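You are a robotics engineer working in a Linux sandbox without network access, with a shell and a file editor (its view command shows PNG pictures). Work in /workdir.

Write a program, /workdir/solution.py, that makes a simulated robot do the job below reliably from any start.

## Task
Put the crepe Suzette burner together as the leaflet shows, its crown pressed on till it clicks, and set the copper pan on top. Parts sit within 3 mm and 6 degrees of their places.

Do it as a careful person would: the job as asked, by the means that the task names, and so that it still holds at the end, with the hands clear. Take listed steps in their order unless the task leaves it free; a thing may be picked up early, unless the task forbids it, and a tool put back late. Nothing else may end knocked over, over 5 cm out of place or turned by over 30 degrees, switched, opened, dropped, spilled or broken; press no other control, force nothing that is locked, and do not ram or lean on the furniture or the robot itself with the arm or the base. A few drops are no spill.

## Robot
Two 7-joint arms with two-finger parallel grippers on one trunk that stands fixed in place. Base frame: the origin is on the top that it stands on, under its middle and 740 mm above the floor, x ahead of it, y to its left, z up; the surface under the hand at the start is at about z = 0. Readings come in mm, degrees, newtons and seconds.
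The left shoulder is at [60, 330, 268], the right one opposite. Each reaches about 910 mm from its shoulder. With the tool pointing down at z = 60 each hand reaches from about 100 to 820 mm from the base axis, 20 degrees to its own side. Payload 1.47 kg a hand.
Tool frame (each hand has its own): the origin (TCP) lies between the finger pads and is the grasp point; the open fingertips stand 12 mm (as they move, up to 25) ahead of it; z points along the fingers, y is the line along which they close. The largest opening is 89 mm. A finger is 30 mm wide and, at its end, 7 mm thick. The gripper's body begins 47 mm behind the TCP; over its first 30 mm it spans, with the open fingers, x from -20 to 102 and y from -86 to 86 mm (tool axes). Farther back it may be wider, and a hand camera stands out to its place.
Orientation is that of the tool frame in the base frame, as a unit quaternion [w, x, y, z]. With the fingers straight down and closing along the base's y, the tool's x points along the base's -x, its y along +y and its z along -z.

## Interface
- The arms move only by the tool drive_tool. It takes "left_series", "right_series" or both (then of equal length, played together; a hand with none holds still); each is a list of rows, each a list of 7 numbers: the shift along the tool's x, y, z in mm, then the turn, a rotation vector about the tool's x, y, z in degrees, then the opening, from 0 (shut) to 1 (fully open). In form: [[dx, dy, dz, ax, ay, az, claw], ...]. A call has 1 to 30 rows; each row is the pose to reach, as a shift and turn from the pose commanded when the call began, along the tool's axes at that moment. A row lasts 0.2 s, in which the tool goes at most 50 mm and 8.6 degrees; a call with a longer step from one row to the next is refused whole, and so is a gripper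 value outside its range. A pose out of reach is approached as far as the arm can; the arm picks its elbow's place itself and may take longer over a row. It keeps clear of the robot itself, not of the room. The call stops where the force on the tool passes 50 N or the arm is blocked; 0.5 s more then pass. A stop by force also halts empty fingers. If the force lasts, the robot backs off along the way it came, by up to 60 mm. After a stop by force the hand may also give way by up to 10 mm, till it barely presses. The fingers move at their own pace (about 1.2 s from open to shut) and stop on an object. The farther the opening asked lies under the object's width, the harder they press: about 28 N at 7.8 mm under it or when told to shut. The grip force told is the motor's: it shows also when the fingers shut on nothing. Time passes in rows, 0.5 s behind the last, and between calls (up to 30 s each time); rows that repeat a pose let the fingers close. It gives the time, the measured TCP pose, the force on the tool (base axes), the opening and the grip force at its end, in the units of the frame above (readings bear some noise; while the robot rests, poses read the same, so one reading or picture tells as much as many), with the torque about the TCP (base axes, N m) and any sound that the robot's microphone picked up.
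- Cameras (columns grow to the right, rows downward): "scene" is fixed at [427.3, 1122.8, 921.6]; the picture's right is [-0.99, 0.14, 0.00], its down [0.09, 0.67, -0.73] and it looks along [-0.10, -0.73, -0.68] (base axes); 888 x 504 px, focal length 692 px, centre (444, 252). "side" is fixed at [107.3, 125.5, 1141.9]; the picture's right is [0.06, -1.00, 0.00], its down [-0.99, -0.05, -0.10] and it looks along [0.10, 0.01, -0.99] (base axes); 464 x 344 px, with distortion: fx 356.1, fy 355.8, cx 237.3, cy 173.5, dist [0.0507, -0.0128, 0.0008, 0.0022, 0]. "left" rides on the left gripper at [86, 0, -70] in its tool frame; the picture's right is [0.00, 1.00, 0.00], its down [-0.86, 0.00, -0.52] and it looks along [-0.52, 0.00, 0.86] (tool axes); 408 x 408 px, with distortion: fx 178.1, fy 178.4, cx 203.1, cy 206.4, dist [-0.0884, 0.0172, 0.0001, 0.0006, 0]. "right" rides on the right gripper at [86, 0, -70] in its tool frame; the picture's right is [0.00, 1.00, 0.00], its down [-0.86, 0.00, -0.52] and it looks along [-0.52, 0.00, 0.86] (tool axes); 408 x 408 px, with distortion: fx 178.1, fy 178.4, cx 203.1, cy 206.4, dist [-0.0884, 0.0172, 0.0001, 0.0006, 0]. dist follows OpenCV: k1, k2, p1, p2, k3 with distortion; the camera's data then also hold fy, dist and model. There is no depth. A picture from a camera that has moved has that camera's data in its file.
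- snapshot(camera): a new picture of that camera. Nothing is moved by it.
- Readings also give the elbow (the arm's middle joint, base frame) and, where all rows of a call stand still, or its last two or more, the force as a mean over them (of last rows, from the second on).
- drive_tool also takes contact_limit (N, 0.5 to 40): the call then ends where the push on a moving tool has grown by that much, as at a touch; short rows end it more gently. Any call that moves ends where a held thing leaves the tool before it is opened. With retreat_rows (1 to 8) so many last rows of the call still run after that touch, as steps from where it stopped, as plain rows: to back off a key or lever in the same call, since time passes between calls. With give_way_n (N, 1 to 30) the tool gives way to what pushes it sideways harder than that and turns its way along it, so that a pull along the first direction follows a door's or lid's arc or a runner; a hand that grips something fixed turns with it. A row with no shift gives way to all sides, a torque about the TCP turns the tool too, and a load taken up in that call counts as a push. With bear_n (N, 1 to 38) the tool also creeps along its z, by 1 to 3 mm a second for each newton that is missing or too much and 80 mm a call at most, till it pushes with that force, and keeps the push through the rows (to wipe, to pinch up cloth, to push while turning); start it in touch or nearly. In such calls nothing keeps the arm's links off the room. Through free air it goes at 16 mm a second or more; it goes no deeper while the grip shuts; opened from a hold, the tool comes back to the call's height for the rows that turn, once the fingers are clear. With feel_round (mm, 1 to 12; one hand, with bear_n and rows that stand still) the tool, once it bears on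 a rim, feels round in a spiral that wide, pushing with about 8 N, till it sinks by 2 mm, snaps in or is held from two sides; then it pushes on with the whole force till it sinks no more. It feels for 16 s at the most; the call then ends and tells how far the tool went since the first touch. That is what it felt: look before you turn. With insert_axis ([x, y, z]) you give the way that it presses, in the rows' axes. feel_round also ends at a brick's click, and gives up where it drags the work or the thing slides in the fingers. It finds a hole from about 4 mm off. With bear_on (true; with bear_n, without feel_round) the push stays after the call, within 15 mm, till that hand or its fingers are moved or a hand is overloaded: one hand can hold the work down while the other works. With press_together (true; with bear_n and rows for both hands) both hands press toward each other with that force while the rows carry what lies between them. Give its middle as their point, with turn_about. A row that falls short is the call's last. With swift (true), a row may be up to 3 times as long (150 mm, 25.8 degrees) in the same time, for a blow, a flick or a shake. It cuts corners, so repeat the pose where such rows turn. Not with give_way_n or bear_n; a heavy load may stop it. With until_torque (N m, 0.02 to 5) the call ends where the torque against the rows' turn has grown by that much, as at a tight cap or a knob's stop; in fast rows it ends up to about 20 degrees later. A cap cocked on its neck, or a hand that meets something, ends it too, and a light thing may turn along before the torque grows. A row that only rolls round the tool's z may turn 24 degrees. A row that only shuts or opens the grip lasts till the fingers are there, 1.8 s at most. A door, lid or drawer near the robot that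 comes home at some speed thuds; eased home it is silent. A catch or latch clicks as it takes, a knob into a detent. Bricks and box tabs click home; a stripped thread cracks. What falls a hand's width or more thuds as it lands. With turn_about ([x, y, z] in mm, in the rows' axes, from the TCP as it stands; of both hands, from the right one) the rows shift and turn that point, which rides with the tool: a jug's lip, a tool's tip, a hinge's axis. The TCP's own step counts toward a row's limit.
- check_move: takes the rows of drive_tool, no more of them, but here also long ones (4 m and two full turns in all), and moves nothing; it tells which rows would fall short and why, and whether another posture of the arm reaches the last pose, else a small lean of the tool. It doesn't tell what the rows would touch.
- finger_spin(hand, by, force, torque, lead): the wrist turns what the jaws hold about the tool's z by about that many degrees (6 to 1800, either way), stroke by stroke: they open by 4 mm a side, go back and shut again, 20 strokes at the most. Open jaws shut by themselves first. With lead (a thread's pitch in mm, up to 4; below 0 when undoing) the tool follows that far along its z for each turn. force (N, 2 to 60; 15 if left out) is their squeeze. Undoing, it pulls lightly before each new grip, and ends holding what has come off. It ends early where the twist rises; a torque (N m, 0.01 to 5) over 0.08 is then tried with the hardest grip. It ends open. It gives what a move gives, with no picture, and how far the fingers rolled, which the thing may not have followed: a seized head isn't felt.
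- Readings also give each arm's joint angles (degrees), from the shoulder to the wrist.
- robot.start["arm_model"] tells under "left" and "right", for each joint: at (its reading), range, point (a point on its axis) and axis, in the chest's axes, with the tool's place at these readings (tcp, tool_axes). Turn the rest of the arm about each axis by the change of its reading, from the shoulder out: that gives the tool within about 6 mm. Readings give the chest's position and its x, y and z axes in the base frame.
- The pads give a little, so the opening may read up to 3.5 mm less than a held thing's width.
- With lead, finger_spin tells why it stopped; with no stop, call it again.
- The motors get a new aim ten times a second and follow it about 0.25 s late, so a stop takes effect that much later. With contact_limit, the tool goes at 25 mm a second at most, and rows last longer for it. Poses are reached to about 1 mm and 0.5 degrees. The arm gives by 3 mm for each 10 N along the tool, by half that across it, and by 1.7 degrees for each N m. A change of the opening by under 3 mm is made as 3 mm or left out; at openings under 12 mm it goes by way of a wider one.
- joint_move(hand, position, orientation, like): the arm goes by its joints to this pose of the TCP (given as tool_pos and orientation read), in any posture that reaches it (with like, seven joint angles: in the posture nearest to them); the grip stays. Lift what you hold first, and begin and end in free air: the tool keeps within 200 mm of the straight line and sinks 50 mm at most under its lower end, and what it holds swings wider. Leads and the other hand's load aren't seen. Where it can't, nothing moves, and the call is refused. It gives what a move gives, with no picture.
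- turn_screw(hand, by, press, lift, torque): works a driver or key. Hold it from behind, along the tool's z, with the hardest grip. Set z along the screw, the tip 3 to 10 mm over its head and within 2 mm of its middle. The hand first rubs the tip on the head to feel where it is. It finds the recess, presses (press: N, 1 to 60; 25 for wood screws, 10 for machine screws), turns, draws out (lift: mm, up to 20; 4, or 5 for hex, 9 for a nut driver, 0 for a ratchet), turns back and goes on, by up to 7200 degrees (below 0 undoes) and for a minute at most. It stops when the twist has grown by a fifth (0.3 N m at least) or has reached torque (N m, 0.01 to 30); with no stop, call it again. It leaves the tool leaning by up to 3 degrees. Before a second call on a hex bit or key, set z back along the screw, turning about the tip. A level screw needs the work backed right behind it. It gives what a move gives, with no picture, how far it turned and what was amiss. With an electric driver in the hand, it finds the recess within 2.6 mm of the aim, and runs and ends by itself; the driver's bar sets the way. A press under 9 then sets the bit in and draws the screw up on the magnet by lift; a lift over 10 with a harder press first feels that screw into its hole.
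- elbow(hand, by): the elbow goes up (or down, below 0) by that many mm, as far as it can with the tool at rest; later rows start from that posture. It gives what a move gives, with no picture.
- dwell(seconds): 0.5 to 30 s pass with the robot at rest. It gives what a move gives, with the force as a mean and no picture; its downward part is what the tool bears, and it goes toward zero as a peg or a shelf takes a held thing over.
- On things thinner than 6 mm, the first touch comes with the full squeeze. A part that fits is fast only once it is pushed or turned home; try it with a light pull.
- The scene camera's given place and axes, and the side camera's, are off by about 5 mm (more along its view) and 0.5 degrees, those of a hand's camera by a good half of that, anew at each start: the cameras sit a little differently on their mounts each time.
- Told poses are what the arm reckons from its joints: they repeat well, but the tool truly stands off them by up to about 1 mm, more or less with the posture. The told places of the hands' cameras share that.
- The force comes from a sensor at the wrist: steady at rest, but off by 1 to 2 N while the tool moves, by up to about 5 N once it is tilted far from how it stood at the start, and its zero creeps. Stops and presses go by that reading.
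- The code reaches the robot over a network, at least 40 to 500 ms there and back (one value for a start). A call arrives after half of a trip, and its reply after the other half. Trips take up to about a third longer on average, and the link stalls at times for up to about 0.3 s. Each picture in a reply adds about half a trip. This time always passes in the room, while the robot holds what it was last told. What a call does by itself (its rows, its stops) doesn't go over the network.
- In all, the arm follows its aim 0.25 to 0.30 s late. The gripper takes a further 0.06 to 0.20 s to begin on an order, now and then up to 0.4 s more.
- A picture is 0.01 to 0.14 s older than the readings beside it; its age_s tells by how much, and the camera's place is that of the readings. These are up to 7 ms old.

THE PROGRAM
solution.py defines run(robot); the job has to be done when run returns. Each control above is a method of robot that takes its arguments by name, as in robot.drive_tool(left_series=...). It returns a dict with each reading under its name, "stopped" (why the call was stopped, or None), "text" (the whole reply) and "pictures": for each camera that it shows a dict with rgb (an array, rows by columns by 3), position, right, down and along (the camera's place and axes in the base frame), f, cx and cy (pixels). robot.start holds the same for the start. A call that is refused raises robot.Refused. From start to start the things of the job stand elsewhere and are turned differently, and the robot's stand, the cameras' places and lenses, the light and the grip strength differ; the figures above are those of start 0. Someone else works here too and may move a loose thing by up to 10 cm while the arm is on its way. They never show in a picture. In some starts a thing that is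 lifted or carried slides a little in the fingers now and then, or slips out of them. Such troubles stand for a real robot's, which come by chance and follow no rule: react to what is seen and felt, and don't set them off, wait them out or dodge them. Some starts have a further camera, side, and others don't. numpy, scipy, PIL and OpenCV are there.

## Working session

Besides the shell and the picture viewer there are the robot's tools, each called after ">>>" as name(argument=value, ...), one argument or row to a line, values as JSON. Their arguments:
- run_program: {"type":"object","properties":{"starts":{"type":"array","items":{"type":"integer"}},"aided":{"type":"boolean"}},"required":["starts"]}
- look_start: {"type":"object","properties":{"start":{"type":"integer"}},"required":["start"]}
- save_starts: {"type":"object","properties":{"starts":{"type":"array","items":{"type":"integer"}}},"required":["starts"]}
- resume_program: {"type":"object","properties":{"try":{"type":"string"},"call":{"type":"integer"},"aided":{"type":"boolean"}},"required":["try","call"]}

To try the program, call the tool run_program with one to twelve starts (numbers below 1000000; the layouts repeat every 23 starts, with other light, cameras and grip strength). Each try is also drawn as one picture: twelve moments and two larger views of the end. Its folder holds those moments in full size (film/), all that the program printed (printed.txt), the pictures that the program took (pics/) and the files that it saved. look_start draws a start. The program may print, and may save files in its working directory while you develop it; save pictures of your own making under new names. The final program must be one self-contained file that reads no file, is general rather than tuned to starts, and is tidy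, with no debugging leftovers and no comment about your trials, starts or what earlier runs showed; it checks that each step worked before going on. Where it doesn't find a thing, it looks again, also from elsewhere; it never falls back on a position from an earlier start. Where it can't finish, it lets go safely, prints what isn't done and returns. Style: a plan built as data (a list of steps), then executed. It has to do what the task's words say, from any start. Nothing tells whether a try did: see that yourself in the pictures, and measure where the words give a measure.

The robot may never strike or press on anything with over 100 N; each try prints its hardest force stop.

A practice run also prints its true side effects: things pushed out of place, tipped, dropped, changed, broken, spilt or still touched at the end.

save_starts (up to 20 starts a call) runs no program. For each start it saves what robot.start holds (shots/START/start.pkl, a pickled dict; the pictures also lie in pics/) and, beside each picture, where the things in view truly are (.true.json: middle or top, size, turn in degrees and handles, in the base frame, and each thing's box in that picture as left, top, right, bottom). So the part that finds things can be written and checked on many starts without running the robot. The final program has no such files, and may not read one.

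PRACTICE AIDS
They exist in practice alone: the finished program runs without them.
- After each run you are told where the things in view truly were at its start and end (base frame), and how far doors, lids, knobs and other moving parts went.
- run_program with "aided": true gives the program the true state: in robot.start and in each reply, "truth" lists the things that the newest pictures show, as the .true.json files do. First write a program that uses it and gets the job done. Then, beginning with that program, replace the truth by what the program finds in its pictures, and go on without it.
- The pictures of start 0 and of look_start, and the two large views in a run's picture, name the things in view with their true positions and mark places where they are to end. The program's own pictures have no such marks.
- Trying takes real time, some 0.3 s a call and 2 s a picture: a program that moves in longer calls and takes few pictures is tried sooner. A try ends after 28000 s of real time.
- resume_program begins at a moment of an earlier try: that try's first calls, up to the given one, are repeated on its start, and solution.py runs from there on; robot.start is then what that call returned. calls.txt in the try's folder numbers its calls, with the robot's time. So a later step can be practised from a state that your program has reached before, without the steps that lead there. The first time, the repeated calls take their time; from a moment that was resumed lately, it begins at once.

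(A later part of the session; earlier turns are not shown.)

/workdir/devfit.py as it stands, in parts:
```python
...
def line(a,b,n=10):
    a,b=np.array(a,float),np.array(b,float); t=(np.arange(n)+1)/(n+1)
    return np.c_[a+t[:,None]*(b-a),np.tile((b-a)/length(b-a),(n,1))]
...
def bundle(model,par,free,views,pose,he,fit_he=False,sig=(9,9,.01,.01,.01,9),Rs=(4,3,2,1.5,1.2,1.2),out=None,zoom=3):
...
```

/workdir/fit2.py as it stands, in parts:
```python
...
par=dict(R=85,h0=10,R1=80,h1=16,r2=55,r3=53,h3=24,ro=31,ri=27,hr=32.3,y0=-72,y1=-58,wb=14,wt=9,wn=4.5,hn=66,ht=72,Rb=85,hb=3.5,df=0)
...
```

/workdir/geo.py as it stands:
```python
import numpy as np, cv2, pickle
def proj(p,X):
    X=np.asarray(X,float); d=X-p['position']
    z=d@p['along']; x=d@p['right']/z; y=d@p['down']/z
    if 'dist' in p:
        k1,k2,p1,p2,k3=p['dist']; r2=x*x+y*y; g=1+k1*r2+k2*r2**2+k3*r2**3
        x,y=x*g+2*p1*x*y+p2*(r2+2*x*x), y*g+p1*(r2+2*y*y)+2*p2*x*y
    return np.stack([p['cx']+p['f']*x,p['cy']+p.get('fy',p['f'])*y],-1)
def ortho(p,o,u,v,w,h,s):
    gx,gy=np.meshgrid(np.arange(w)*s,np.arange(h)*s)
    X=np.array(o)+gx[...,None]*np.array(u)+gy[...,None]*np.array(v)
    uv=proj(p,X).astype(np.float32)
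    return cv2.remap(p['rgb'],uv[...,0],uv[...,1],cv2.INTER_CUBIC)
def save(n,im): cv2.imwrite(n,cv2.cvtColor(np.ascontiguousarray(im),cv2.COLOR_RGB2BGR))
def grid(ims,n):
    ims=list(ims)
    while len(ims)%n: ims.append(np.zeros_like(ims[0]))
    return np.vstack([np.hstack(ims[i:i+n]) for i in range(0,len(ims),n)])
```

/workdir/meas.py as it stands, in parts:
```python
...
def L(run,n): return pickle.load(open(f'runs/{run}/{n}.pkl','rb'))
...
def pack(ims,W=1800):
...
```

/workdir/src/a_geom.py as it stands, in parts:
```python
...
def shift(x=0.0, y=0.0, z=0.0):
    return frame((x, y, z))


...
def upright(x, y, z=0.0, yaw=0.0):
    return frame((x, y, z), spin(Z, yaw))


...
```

View /workdir/v/a.png

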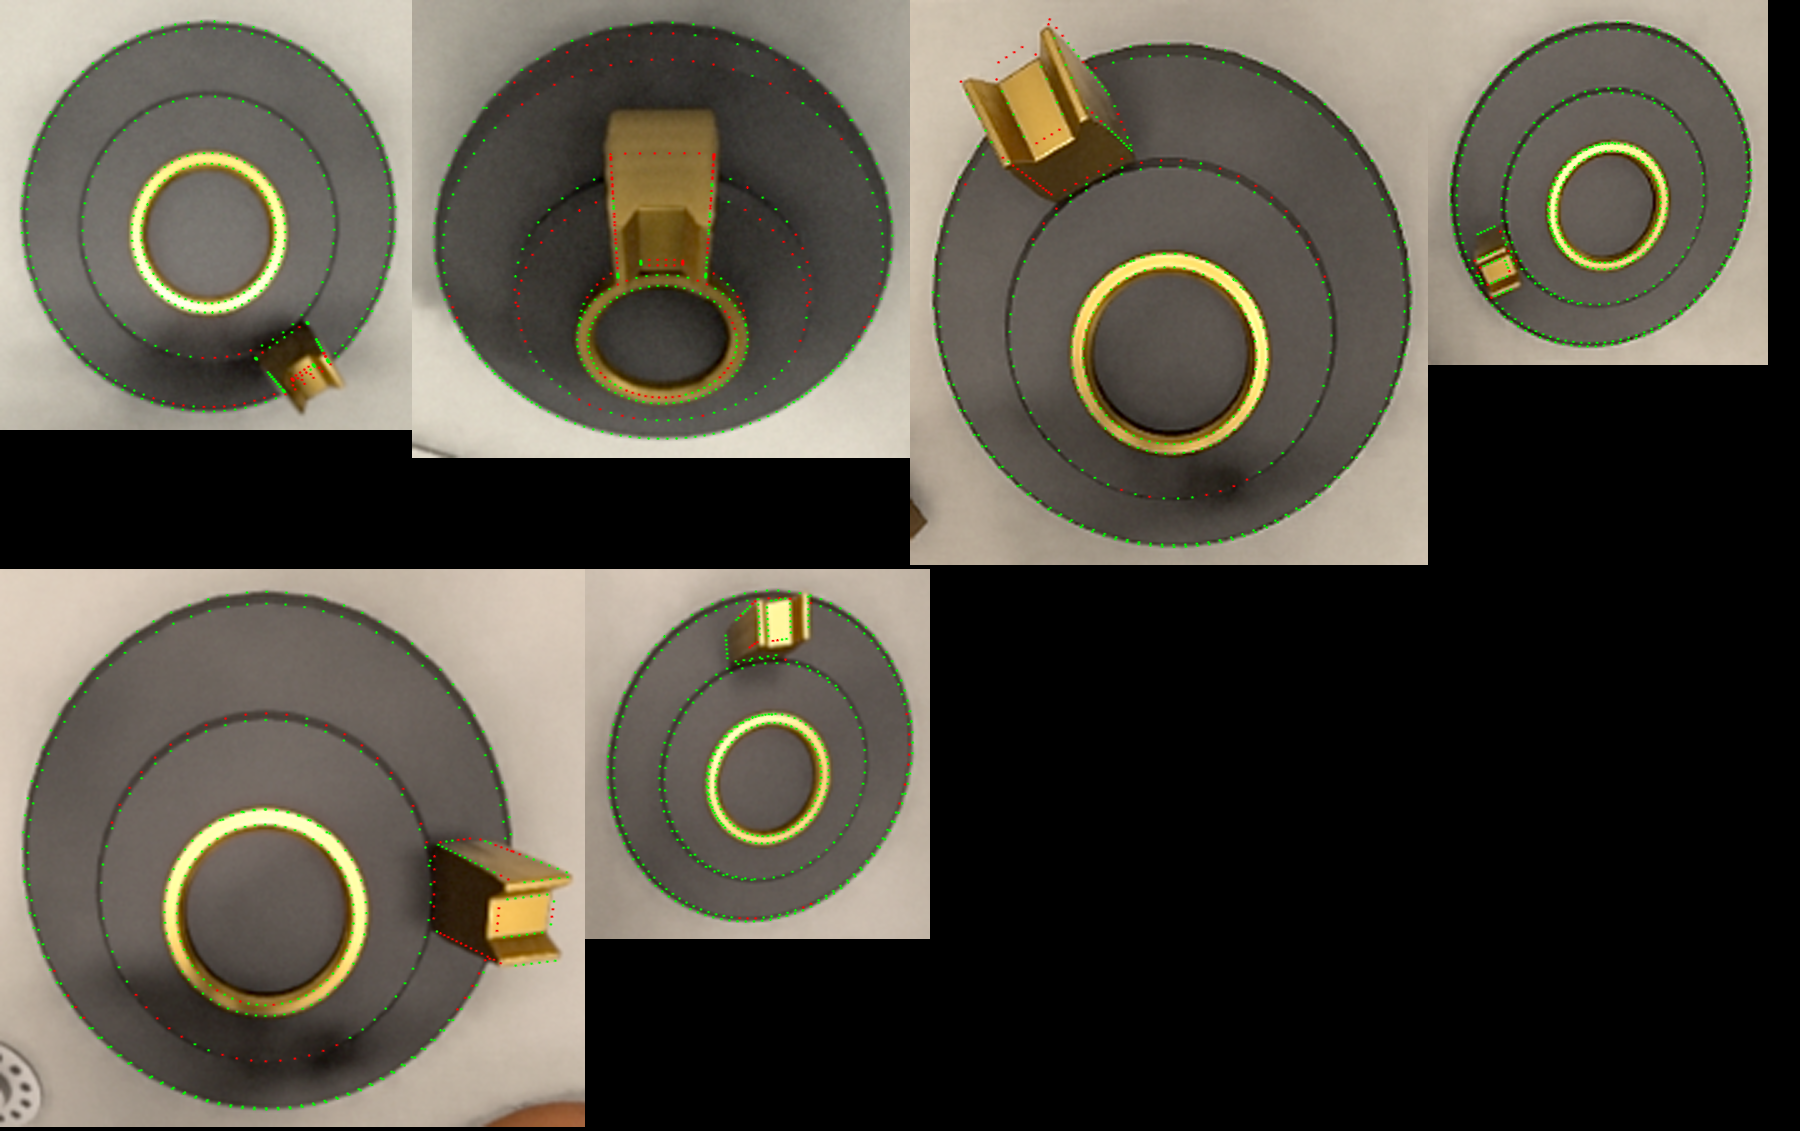

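```bash
cd /workdir; cat > fit3.py <<'E'
from fit2 import *
par.update(R=84.8,h0=12,R1=80.9,h1=16,r2=56,r3=53.4,h3=24,ro=31.1,ri=27.3,hr=32.2,Rb=84.6,hb=1.8,y0=-69.5,y1=-55.5,hn=65.3,wt=9.4)
out=[];HE={}
F=(1.5,1.2,1.2)
for key,r,T,h,he in (('10L','006_start10',upright(404.24,156.32,0,-53.95),'base',[-0.04, 1.71, -5.85, -0.15, 0.04, 0.09]),('10R','007_start10',upright(345,85,0,-55),'right',None),('11L','007_start11',upright(365.68,155.53,0,93.39),'left',[4.56, 0.71, 0.08, 0.01, 0.19, -0.11]),('11R','007_start11',upright(363,156.2,0,93.4),'right',[0.2, -0.68, -0.41, 0.08, -0.09, -0.0]),('17L','007_start17',upright(375.84,143.4,0,-10.8),'left',[2.55, 0.36, 3.2, -0.58, 0.14, -0.32]),('17R','007_start17',upright(376.3,143.76,0,-10.8),'right',[-0.07, 1.52, -0.82, 0.18, -0.09, -0.03])):
    vs=[V(pickle.load(open(f,'rb'))) for f in sorted(glob.glob(f'runs/{r}/{h}*.pkl'))]
    print(key)
    HE[key],_=bundle(base2,par,'y0 y1 hn ht wt wb wn' if key[-1]=='L' else '',vs,T,np.zeros(6) if he is None else np.array(he),True,sig=(9,9,.5,.01,.01,9),Rs=F if he else (5,4,3,2,1.5,1.2))
pickle.dump(HE,open('HE.pkl','wb'))
r='006_start10';he=HE['10L']
Vs=lambda n,ks,r=r:[V(L(r,f'{n}{k}')) for k in ks]
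def go(m,par,vs,T,he,fit=False,fixed='',**k):
    he,T=bundle(m,par,'',vs,T,he,fit,sig=k['sig'])
    return bundle(m,par,' '.join(a for a in par if a not in fixed.split()),vs,T,he,fit,out=out,Rs=(2,1.5,1.2,1.2),**k)
S=(9,9,2,.01,.01,9)
go(cup,dict(R=25,r=22,h=36,f=5),Vs('cup',range(2)),upright(232,235),he,zoom=2.2,sig=S,fixed='h')
go(wick,dict(R=21,Rb=20,h=26.5,r=7,hs=51,rt=5,ht=54),Vs('wick',range(4)),upright(403,645),he,zoom=2.2,sig=S,fixed='ht')
go(reg,dict(R=25,t=3,rh=11.5,ri=7.5,hh=11,ra=2.5,rc=18.5,w=3.7,hw=7.5,y0=-119,y1=-83,z0=0,z1=14),Vs('reg',range(4)),upright(491,439,0,-160)@shift(0,47.5),he,zoom=2,sig=S)
go(supp,dict(xa=-13,za=22,x0=-32,zb=35,zt=46,xc=20,xd=25,zh=53,x1=31,zc=37,xb=17,h=4),Vs('supp',range(5)),upright(367,392,0,-85),he,zoom=2.2,fixed='x0',sig=S)
out=[]
go(pan,dict(R=90,h=30,r=70,f=3,x0=90,z0=25,x1=113,z1=36,x2=200,z2=43,t=8,w=7),Vs('pan',range(4))+Vs('panh',range(2)),upright(358,-331,0,-75)@shift(-55),HE['10R'],zoom=1.5,sig=(9,9,.5,.01,.01,9))
go(guard,dict(R=60,r=57,w=4.7,zn=72,ww=15,zw=58),Vs('guard',range(6),'005_start4'),upright(425,-198,0,-72),np.zeros(6),True,zoom=2,sig=(9,9,.5,.01,.01,9))
save('v/a.png',pack(out))
E
time python3 fit3.py | grep -v '{}'
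python3 -c "
from meas import *
ims=[cv2.resize(np.uint8(255*np.clip(L(r,n)['rgb'][220:]/150.,0,1)**.5),None,fx=4,fy=4,interpolation=cv2.INTER_CUBIC) for r,n in (('007_start17','right0'),('007_start11','left6'))]
im=np.vstack(ims)
for x in range(0,408,20): cv2.putText(im,str(x),(x*4-8,10),0,.4,(255,0,0)); cv2.line(im,(x*4+2,12),(x*4+2,20),(255,0,0))
for y in range(220,408,20): cv2.putText(im,str(y),(0,(y-220)*4+6),0,.4,(255,0,0))
save('v/b.png',im)"
```

```text
10L
base2 pose [ 4.0423e+02  1.5631e+02 -1.0000e-02] -53.86 he [0.16, 1.5, -5.52, -0.17, -0.01, 0.06] rms 0.58
   {'y0': -69.93, 'y1': -55.31, 'hn': 64.22, 'ht': 71.14, 'wt': 9.42, 'wb': 14.27, 'wn': 4.64}
10R
base2 pose [3.456e+02 8.515e+01 1.000e-02] -54.4 he [-2.28, -0.04, -0.16, 0.29, 0.26, 0.03] rms 0.75
11L
base2 pose [ 3.6568e+02  1.5552e+02 -6.0000e-02] 93.45 he [4.5, 0.89, 0.29, 0.02, 0.22, -0.12] rms 0.66
   {'y0': -69.63, 'y1': -54.97, 'hn': 64.92, 'ht': 71.77, 'wt': 9.63, 'wb': 14.8, 'wn': 4.51}
11R
base2 pose [362.9  156.03  -0.  ] 93.5 he [0.3, -0.61, -0.83, -0.07, -0.12, -0.0] rms 0.66
17L
base2 pose [3.7582e+02 1.4345e+02 1.5000e-01] -10.79 he [2.55, 0.68, 3.38, -0.58, 0.11, -0.27] rms 0.65
   {'y0': -69.85, 'y1': -55.13, 'hn': 64.86, 'ht': 71.92, 'wt': 9.72, 'wb': 14.49, 'wn': 4.57}
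17R
base2 pose [ 3.7620e+02  1.4361e+02 -1.0000e-02] -10.93 he [0.07, 1.88, -1.86, 0.1, -0.11, -0.04] rms 0.68
cup pose [232.01 234.31   0.25] 0.68 he [0.16, 1.5, -5.52, -0.17, -0.01, 0.06] rms 0.64
cup pose [2.3200e+02 2.3438e+02 1.6000e-01] 1.19 he [0.16, 1.5, -5.52, -0.17, -0.01, 0.06] rms 0.45
   {'R': 25.08, 'r': 21.83, 'f': 5.6}
wick pose [ 4.0337e+02  6.4417e+02 -1.0000e-02] 0.35 he [0.16, 1.5, -5.52, -0.17, -0.01, 0.06] rms 0.61
wick pose [4.0325e+02 6.4414e+02 2.1000e-01] -0.25 he [0.16, 1.5, -5.52, -0.17, -0.01, 0.06] rms 0.47
   {'R': 21.04, 'Rb': 20.86, 'h': 25.99, 'r': 6.92, 'hs': 51.0, 'rt': 5.18}
reg pose [508.08 393.71   0.68] -160.03 he [0.16, 1.5, -5.52, -0.17, -0.01, 0.06] rms 0.62
reg pose [5.0806e+02 3.9362e+02 2.3000e-01] -160.04 he [0.16, 1.5, -5.52, -0.17, -0.01, 0.06] rms 0.55
   {'R': 25.05, 't': 3.11, 'rh': 11.57, 'ri': 7.64, 'hh': 11.03, 'ra': 2.54, 'rc': 18.57, 'w': 3.67, 'hw': 7.66, 'y0': -119.71, 'y1': -84.1, 'z0': 0.97, 'z1': 13.72}
supp pose [367.92 391.32  -0.49] -84.85 he [0.16, 1.5, -5.52, -0.17, -0.01, 0.06] rms 0.69
supp pose [367.81 391.16  -0.57] -84.87 he [0.16, 1.5, -5.52, -0.17, -0.01, 0.06] rms 0.56
   {'xa': -12.89, 'za': 21.41, 'zb': 34.83, 'zt': 46.35, 'xc': 19.91, 'xd': 24.98, 'zh': 53.14, 'x1': 31.3, 'zc': 36.78, 'xb': 17.86, 'h': 3.86}
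pan pose [ 343.88 -276.82   -2.89] -75.41 he [-2.28, -0.04, -0.16, 0.29, 0.26, 0.03] rms 0.95
pan pose [ 343.89 -277.21   -2.86] -75.54 he [-2.28, -0.04, -0.16, 0.29, 0.26, 0.03] rms 0.75
   {'R': 89.8, 'h': 29.57, 'r': 68.99, 'f': 4.61, 'x0': 89.4, 'z0': 24.53, 'x1': 112.07, 'z1': 36.83, 'x2': 200.12, 'z2': 44.35, 't': 8.36, 'w': 7.39}
guard pose [ 424.93 -197.64    0.5 ] -71.79 he [-3.23, 3.35, -6.2, -0.21, 0.14, 0.06] rms 0.54
guard pose [ 424.9  -197.63    0.68] -71.78 he [-3.18, 3.48, -6.38, -0.21, 0.13, 0.06] rms 0.46
   {'R': 60.06, 'r': 56.99, 'w': 4.51, 'zn': 69.92, 'ww': 15.0, 'zw': 62.01}
real	1m41.393s
user	2m23.857s
sys	0m0.401s
```

View /workdir/v/a.png

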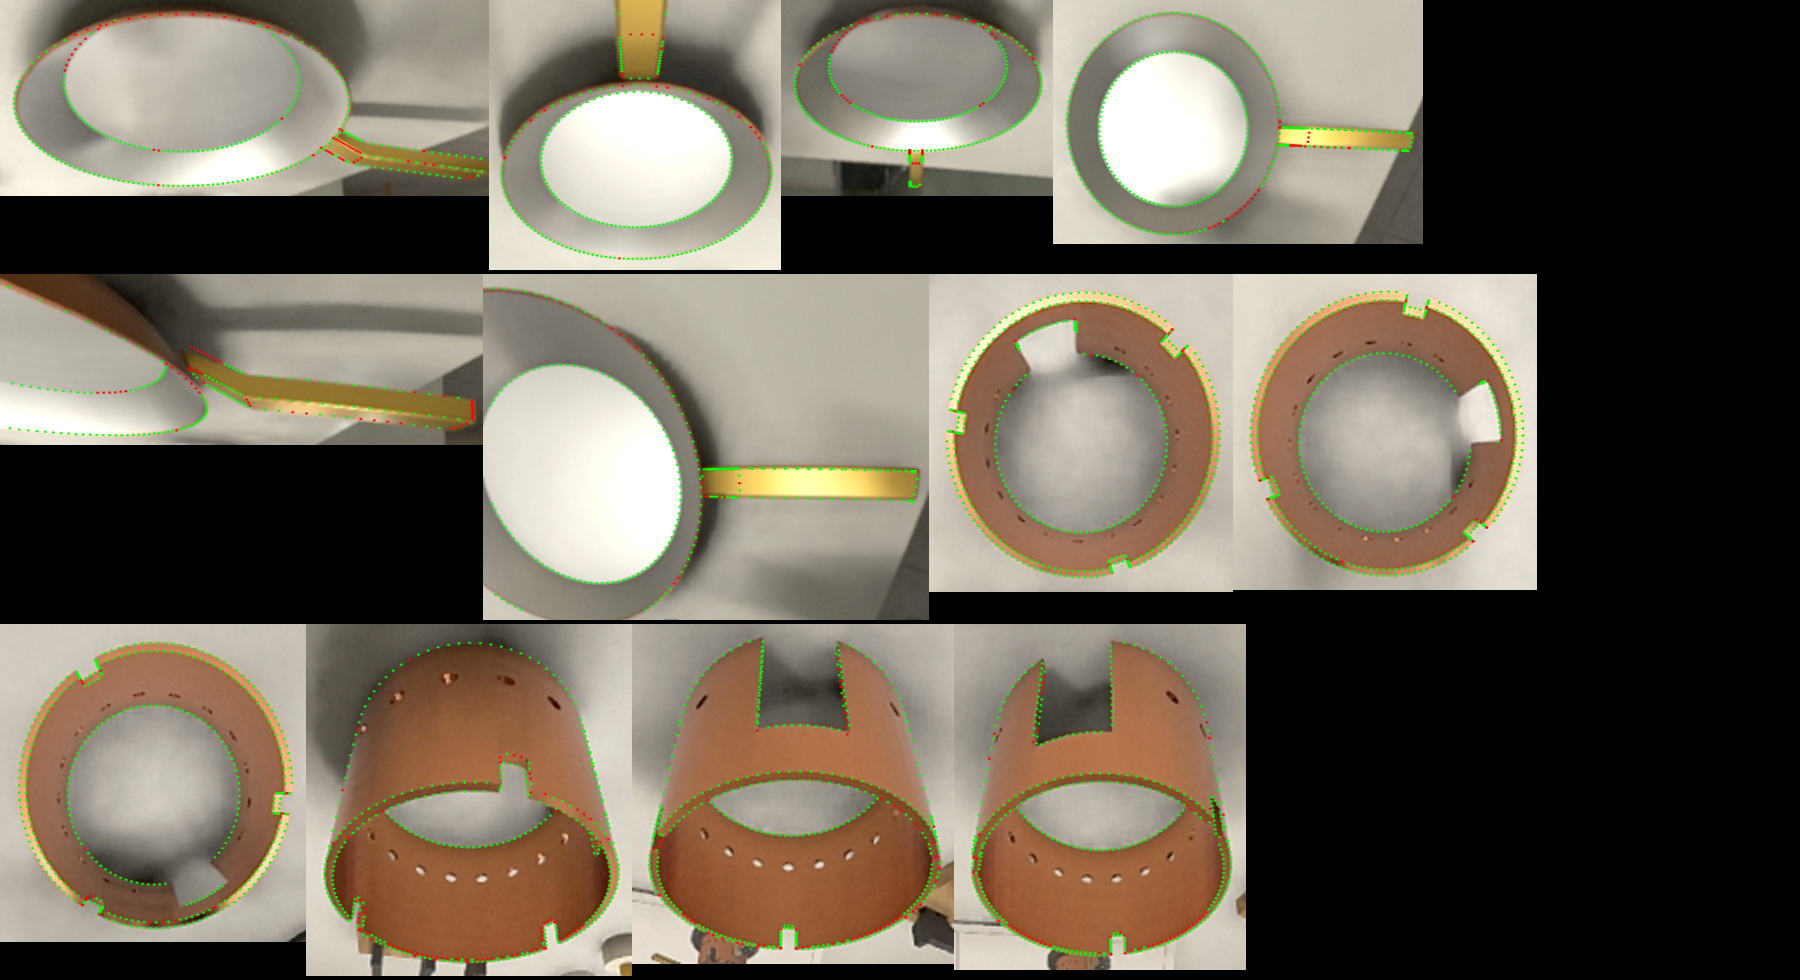

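View /workdir/v/b.png

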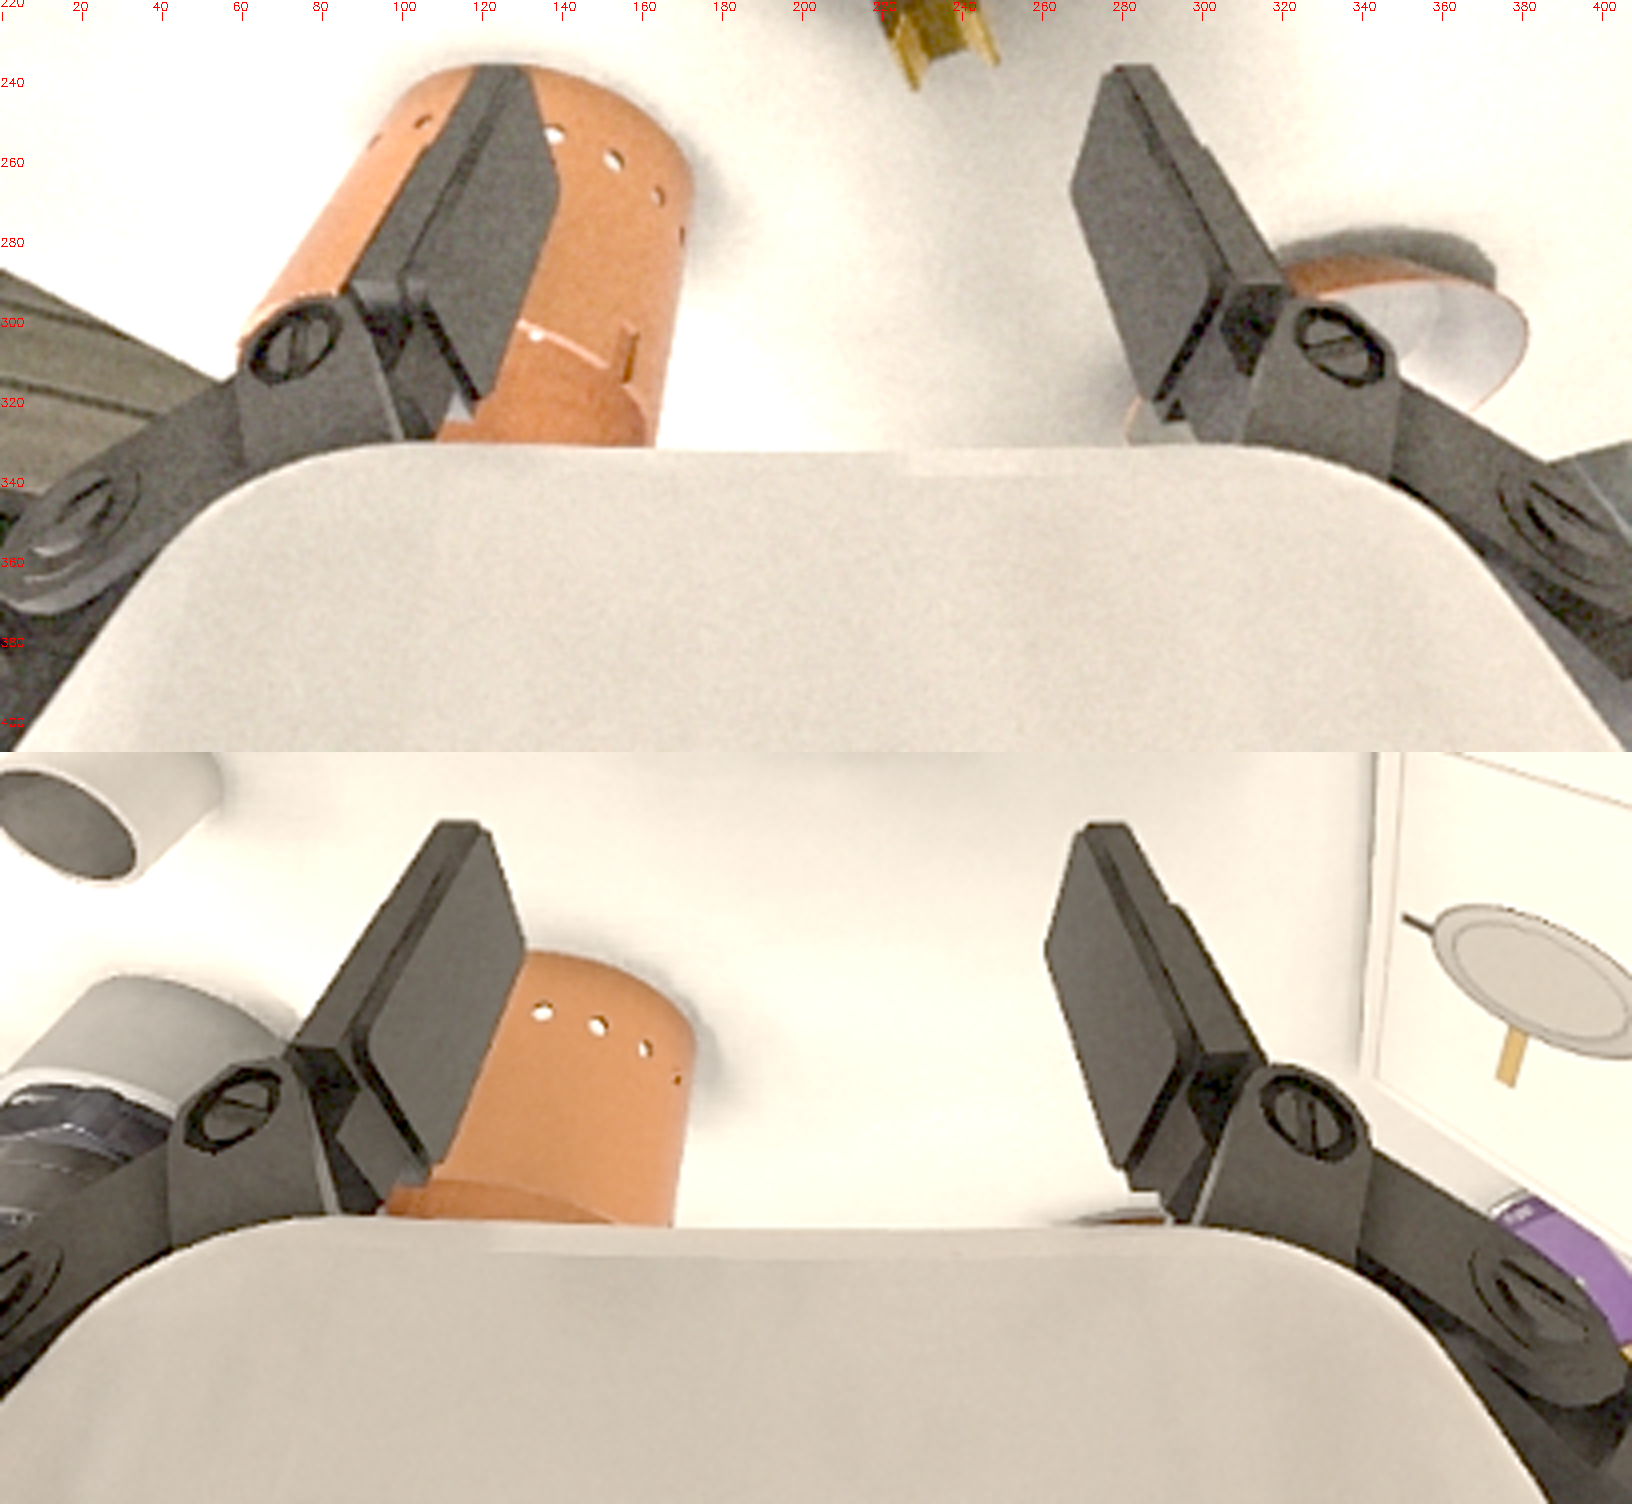

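```bash
cd /workdir && ls && cat src/a_geom.py && cat kin.py && cat devlib.py
```

```text
HE.pkl
devfit.py
devlib.py
e1.py
fit1.py
fit2.py
fit3.py
geo.py
hough.py
kin.py
meas.py
pics
runs
shots
show_truth.py
solution.py
src
start0
v
import itertools
from dataclasses import dataclass

import cv2
import numpy as np
from scipy.spatial.transform import Rotation

# ----------------------------------------------------------------------------
# Geometry. Lengths are in mm, angles in degrees, poses are 4 x 4 matrices.
# ----------------------------------------------------------------------------

X, Y, Z = 0, 1, 2


def spin(axis, degrees):
    """Rotation matrices about one coordinate axis."""
    angle = np.radians(np.asarray(degrees, float))
    i, j = ((1, 2), (2, 0), (0, 1))[axis]
    matrix = np.zeros(angle.shape + (3, 3))
    matrix[..., axis, axis] = 1
    matrix[..., i, i] = matrix[..., j, j] = np.cos(angle)
    matrix[..., j, i] = np.sin(angle)
    matrix[..., i, j] = -np.sin(angle)
    return matrix


def frame(position=(0, 0, 0), rotation=np.eye(3)):
    pose = np.eye(4)
    pose[:3, :3], pose[:3, 3] = rotation, position
    return pose


def shift(x=0.0, y=0.0, z=0.0):
    return frame((x, y, z))


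def turn(axis, degrees):
    return frame(rotation=spin(axis, degrees))


def upright(x, y, z=0.0, yaw=0.0):
    return frame((x, y, z), spin(Z, yaw))


def inverse(pose):
    return frame(-pose[:3, :3].T @ pose[:3, 3], pose[:3, :3].T)


def carry(pose, points):
    return np.asarray(points, float) @ pose[:3, :3].T + pose[:3, 3]


def from_twist(twist):
    """The pose for a shift and a rotation vector."""
    return frame(twist[:3], Rotation.from_rotvec(twist[3:], degrees=True).as_matrix())


def to_twist(pose):
    return np.r_[pose[:3, 3], Rotation.from_matrix(pose[:3, :3]).as_rotvec(degrees=True)]


def wrap(degrees, period=360):
    return (np.asarray(degrees) + period / 2) % period - period / 2


def heading(vector):
    return float(np.degrees(np.arctan2(vector[1], vector[0])))


def yaw_of(pose):
    return heading(pose[:3, X])


def lean_of(pose):
    return float(np.degrees(np.arccos(np.clip(pose[Z, Z], -1, 1))))


def length(vectors):
    return np.linalg.norm(vectors, axis=-1)


def between(values, low, high):
    return (values > low) & (values < high)
import numpy as np
def spin(axis, deg):
    a = np.radians(np.asarray(deg, float))
    i, j = ((1, 2), (2, 0), (0, 1))[axis]
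    m = np.zeros(a.shape + (3, 3))
    m[..., axis, axis] = 1
    m[..., i, i] = m[..., j, j] = np.cos(a)
    m[..., j, i] = np.sin(a)
    m[..., i, j] = -np.sin(a)
    return m
def wrap(a): return (np.asarray(a)+180)%360-180
UPPER=np.array([52.5,0,293.]); FORE=np.array([-77.5,0,342.5]); HAND=np.array([-76,0,247.])
class Kin:
    def __init__(s,hand):
        s.sh=np.array([60,330. if hand=='left' else -330.,268])
        s.sign=np.array([-1,1,-1,1,-1,1,-1.]) if hand=='left' else np.ones(7)
        s.lo=np.array([-175,-116,-175,-3,-175,-95,-175.]); s.hi=np.array([175,118,175,181,175,178,175.])
    def frames(s,q):
        q=np.asarray(q,float)*s.sign; R=np.eye(3); Rs=[]
        for i in range(7):
            R=R@spin(1 if i%2 else 2,q[...,i]); Rs.append(R)
        sh=np.broadcast_to(s.sh,q.shape[:-1]+(3,))
        el=sh+Rs[2]@UPPER; wr=el+Rs[4]@FORE*0+Rs[3]@FORE; tcp=wr+Rs[5]@HAND
        Rs[6]=Rs[6]*[-1,-1,1]
        return [sh,sh,sh,el,wr,wr,tcp],Rs
    def postures(s,p,R):
        R7=R*[-1,-1,1]; u=R7.T@(p-s.sh)
        j7=wrap(np.degrees(np.arctan2(u[1],-u[0]))+np.arange(-180,180,3.))
        R6=R7@spin(2,-j7); v=p-R6@HAND-s.sh
        lu,lf=np.linalg.norm(UPPER),np.linalg.norm(FORE)
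        with np.errstate(invalid='ignore'):
            j4=np.degrees(np.arccos(((v*v).sum(1)-lu*lu-lf*lf)/(2*lu*lf))+np.arctan2(UPPER[0],UPPER[2])-np.arctan2(FORE[0],FORE[2]))
            v4=spin(1,-j4)@UPPER+FORE; v6=np.einsum('nji,nj->ni',R6,v)
            first=np.degrees(np.arcsin(-v6[:,1]/v4[:,0]))
        out=[]
        for j5 in (first,wrap(180-first)):
            j6=wrap(np.degrees(np.arctan2(v4[:,0]*np.cos(np.radians(j5)),v4[:,2])-np.arctan2(v6[:,0],v6[:,2])))
            R3=R6@spin(1,-j6)@spin(2,-j5)@spin(1,-j4)
            for k in (1,-1):
                j1=np.degrees(np.arctan2(k*R3[:,1,2],k*R3[:,0,2])); j2=k*np.degrees(np.arccos(np.clip(R3[:,2,2],-1,1))); j3=np.degrees(np.arctan2(k*R3[:,2,1],-k*R3[:,2,0]))
                out.append(np.stack([j1,j2,j3,j4,j5,j6,j7],1))
        q=np.concatenate(out)*s.sign
        return q[((q>s.lo+4)&(q<s.hi-4)).all(1)]
    def best(s,p,R):
        q=s.postures(np.array(p,float),R)
        if not len(q): return None
        c=(q[:,2]/40)**2+(q[:,4]/70)**2+(np.maximum(0,20-np.minimum(q-s.lo,s.hi-q))**2).sum(1)/100
        return q[c.argmin()]
import numpy as np, cv2, pickle, math
from scipy.spatial.transform import Rotation as Rot
def qR(q): return Rot.from_quat([q[1],q[2],q[3],q[0]]).as_matrix()
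def Rz(a): return Rot.from_euler('z',a,degrees=True).as_matrix()
def Ry(a): return Rot.from_euler('y',a,degrees=True).as_matrix()
def Rx(a): return Rot.from_euler('x',a,degrees=True).as_matrix()
DOWN=np.diag([-1.,1,-1])
class B:
    def __init__(s,robot):
        s.r=robot; s.last=robot.start
        s.cmd={h:(np.array(robot.start[h+'_tool_pos']),qR(robot.start[h+'_orientation'])) for h in('left','right')}
        s.claw={'left':1.,'right':1.}
        s.n=0; s.log=[]
    def pose(s,h): return np.array(s.last[h+'_tool_pos']),qR(s.last[h+'_orientation'])
    def move(s,h,p,R=None,claw=None,step=40,ang=8,hold=0,**kw):
        p0,R0=s.pose(h)
        R=R0 if R is None else R
        claw=s.claw[h] if claw is None else claw
        s.claw[h]=claw
        d=R0.T@(np.array(p,float)-p0); rv=np.degrees(Rot.from_matrix(R0.T@R).as_rotvec())
        n=max(1,int(math.ceil(max(np.linalg.norm(d)/step,np.linalg.norm(rv)/ang))))
        if n+hold>30:
            f=(29-hold)/n
            s.move(h,p0+R0@d*f,R0@Rot.from_rotvec(np.radians(rv*f)).as_matrix(),claw,step,ang,0,**kw)
            if s.last['stopped']: return s.last
            return s.move(h,p,R,claw,step,ang,hold,**kw)
        rows=[[*map(float,d*i/n),*map(float,rv*i/n),claw] for i in range(1,n+1)]
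        rows+=[rows[-1]]*hold
        s.last=s.r.drive_tool(**{h+'_series':rows},**kw)
        return s.last
    def snap(s,c,name):
        r=s.r.snapshot(camera=c)
        p=r['pictures'][c]
        pickle.dump(dict(p,reply={k:v for k,v in r.items() if k!='pictures'}),open(name+'.pkl','wb'))
        return p
def Rq(R):
    q=Rot.from_matrix(R).as_quat(); return [float(q[3]),*map(float,q[:3])]
def jm(b,h,p,R):
    q=Kin(h).best(p,R)
    if q is None: print('no ik',p); return False
    t=b.last['time']
    try: b.last=b.r.joint_move(hand=h,position=[float(x) for x in p],orientation=Rq(R),like=[float(x) for x in q])
    except b.r.Refused as e: print('refused',p,q.round(),e); return False
    print('jm',np.round(p),b.last[h+'_tool_pos'],'dq',np.round(b.last[h+'_joint angles']-q,0),q.round(),'%.1fs'%(b.last['time']-t),b.last['stopped'])
    return True
def viewpose(t,az,tilt,dist,a=12):
    R=Rz(az)@Ry(-tilt)@DOWN
    a=math.radians(a)
    d=R@np.array([-math.sin(a),0,math.cos(a)])
    c=np.array(t,float)-d*dist
    return c-R@np.array([86,0,-70.]),R
def tour(b,h,name,t,views,zs=220):
    for k,v in enumerate(views):
        p,R=viewpose(t,*v)
        c=b.pose(h)[0]
        b.move(h,[c[0],c[1],max(c[2],zs)])
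        if not jm(b,h,[p[0],p[1],max(p[2],zs)],R): continue
        r=b.move(h,p,R,hold=2)
        print(name,k,r['stopped'],np.round(p),r[h+'_tool_pos'],r[h+'_joint angles'])
        b.snap(h,f'{name}{k}')
    c=b.pose(h)[0]
    b.move(h,[c[0],c[1],max(c[2],zs)])
```

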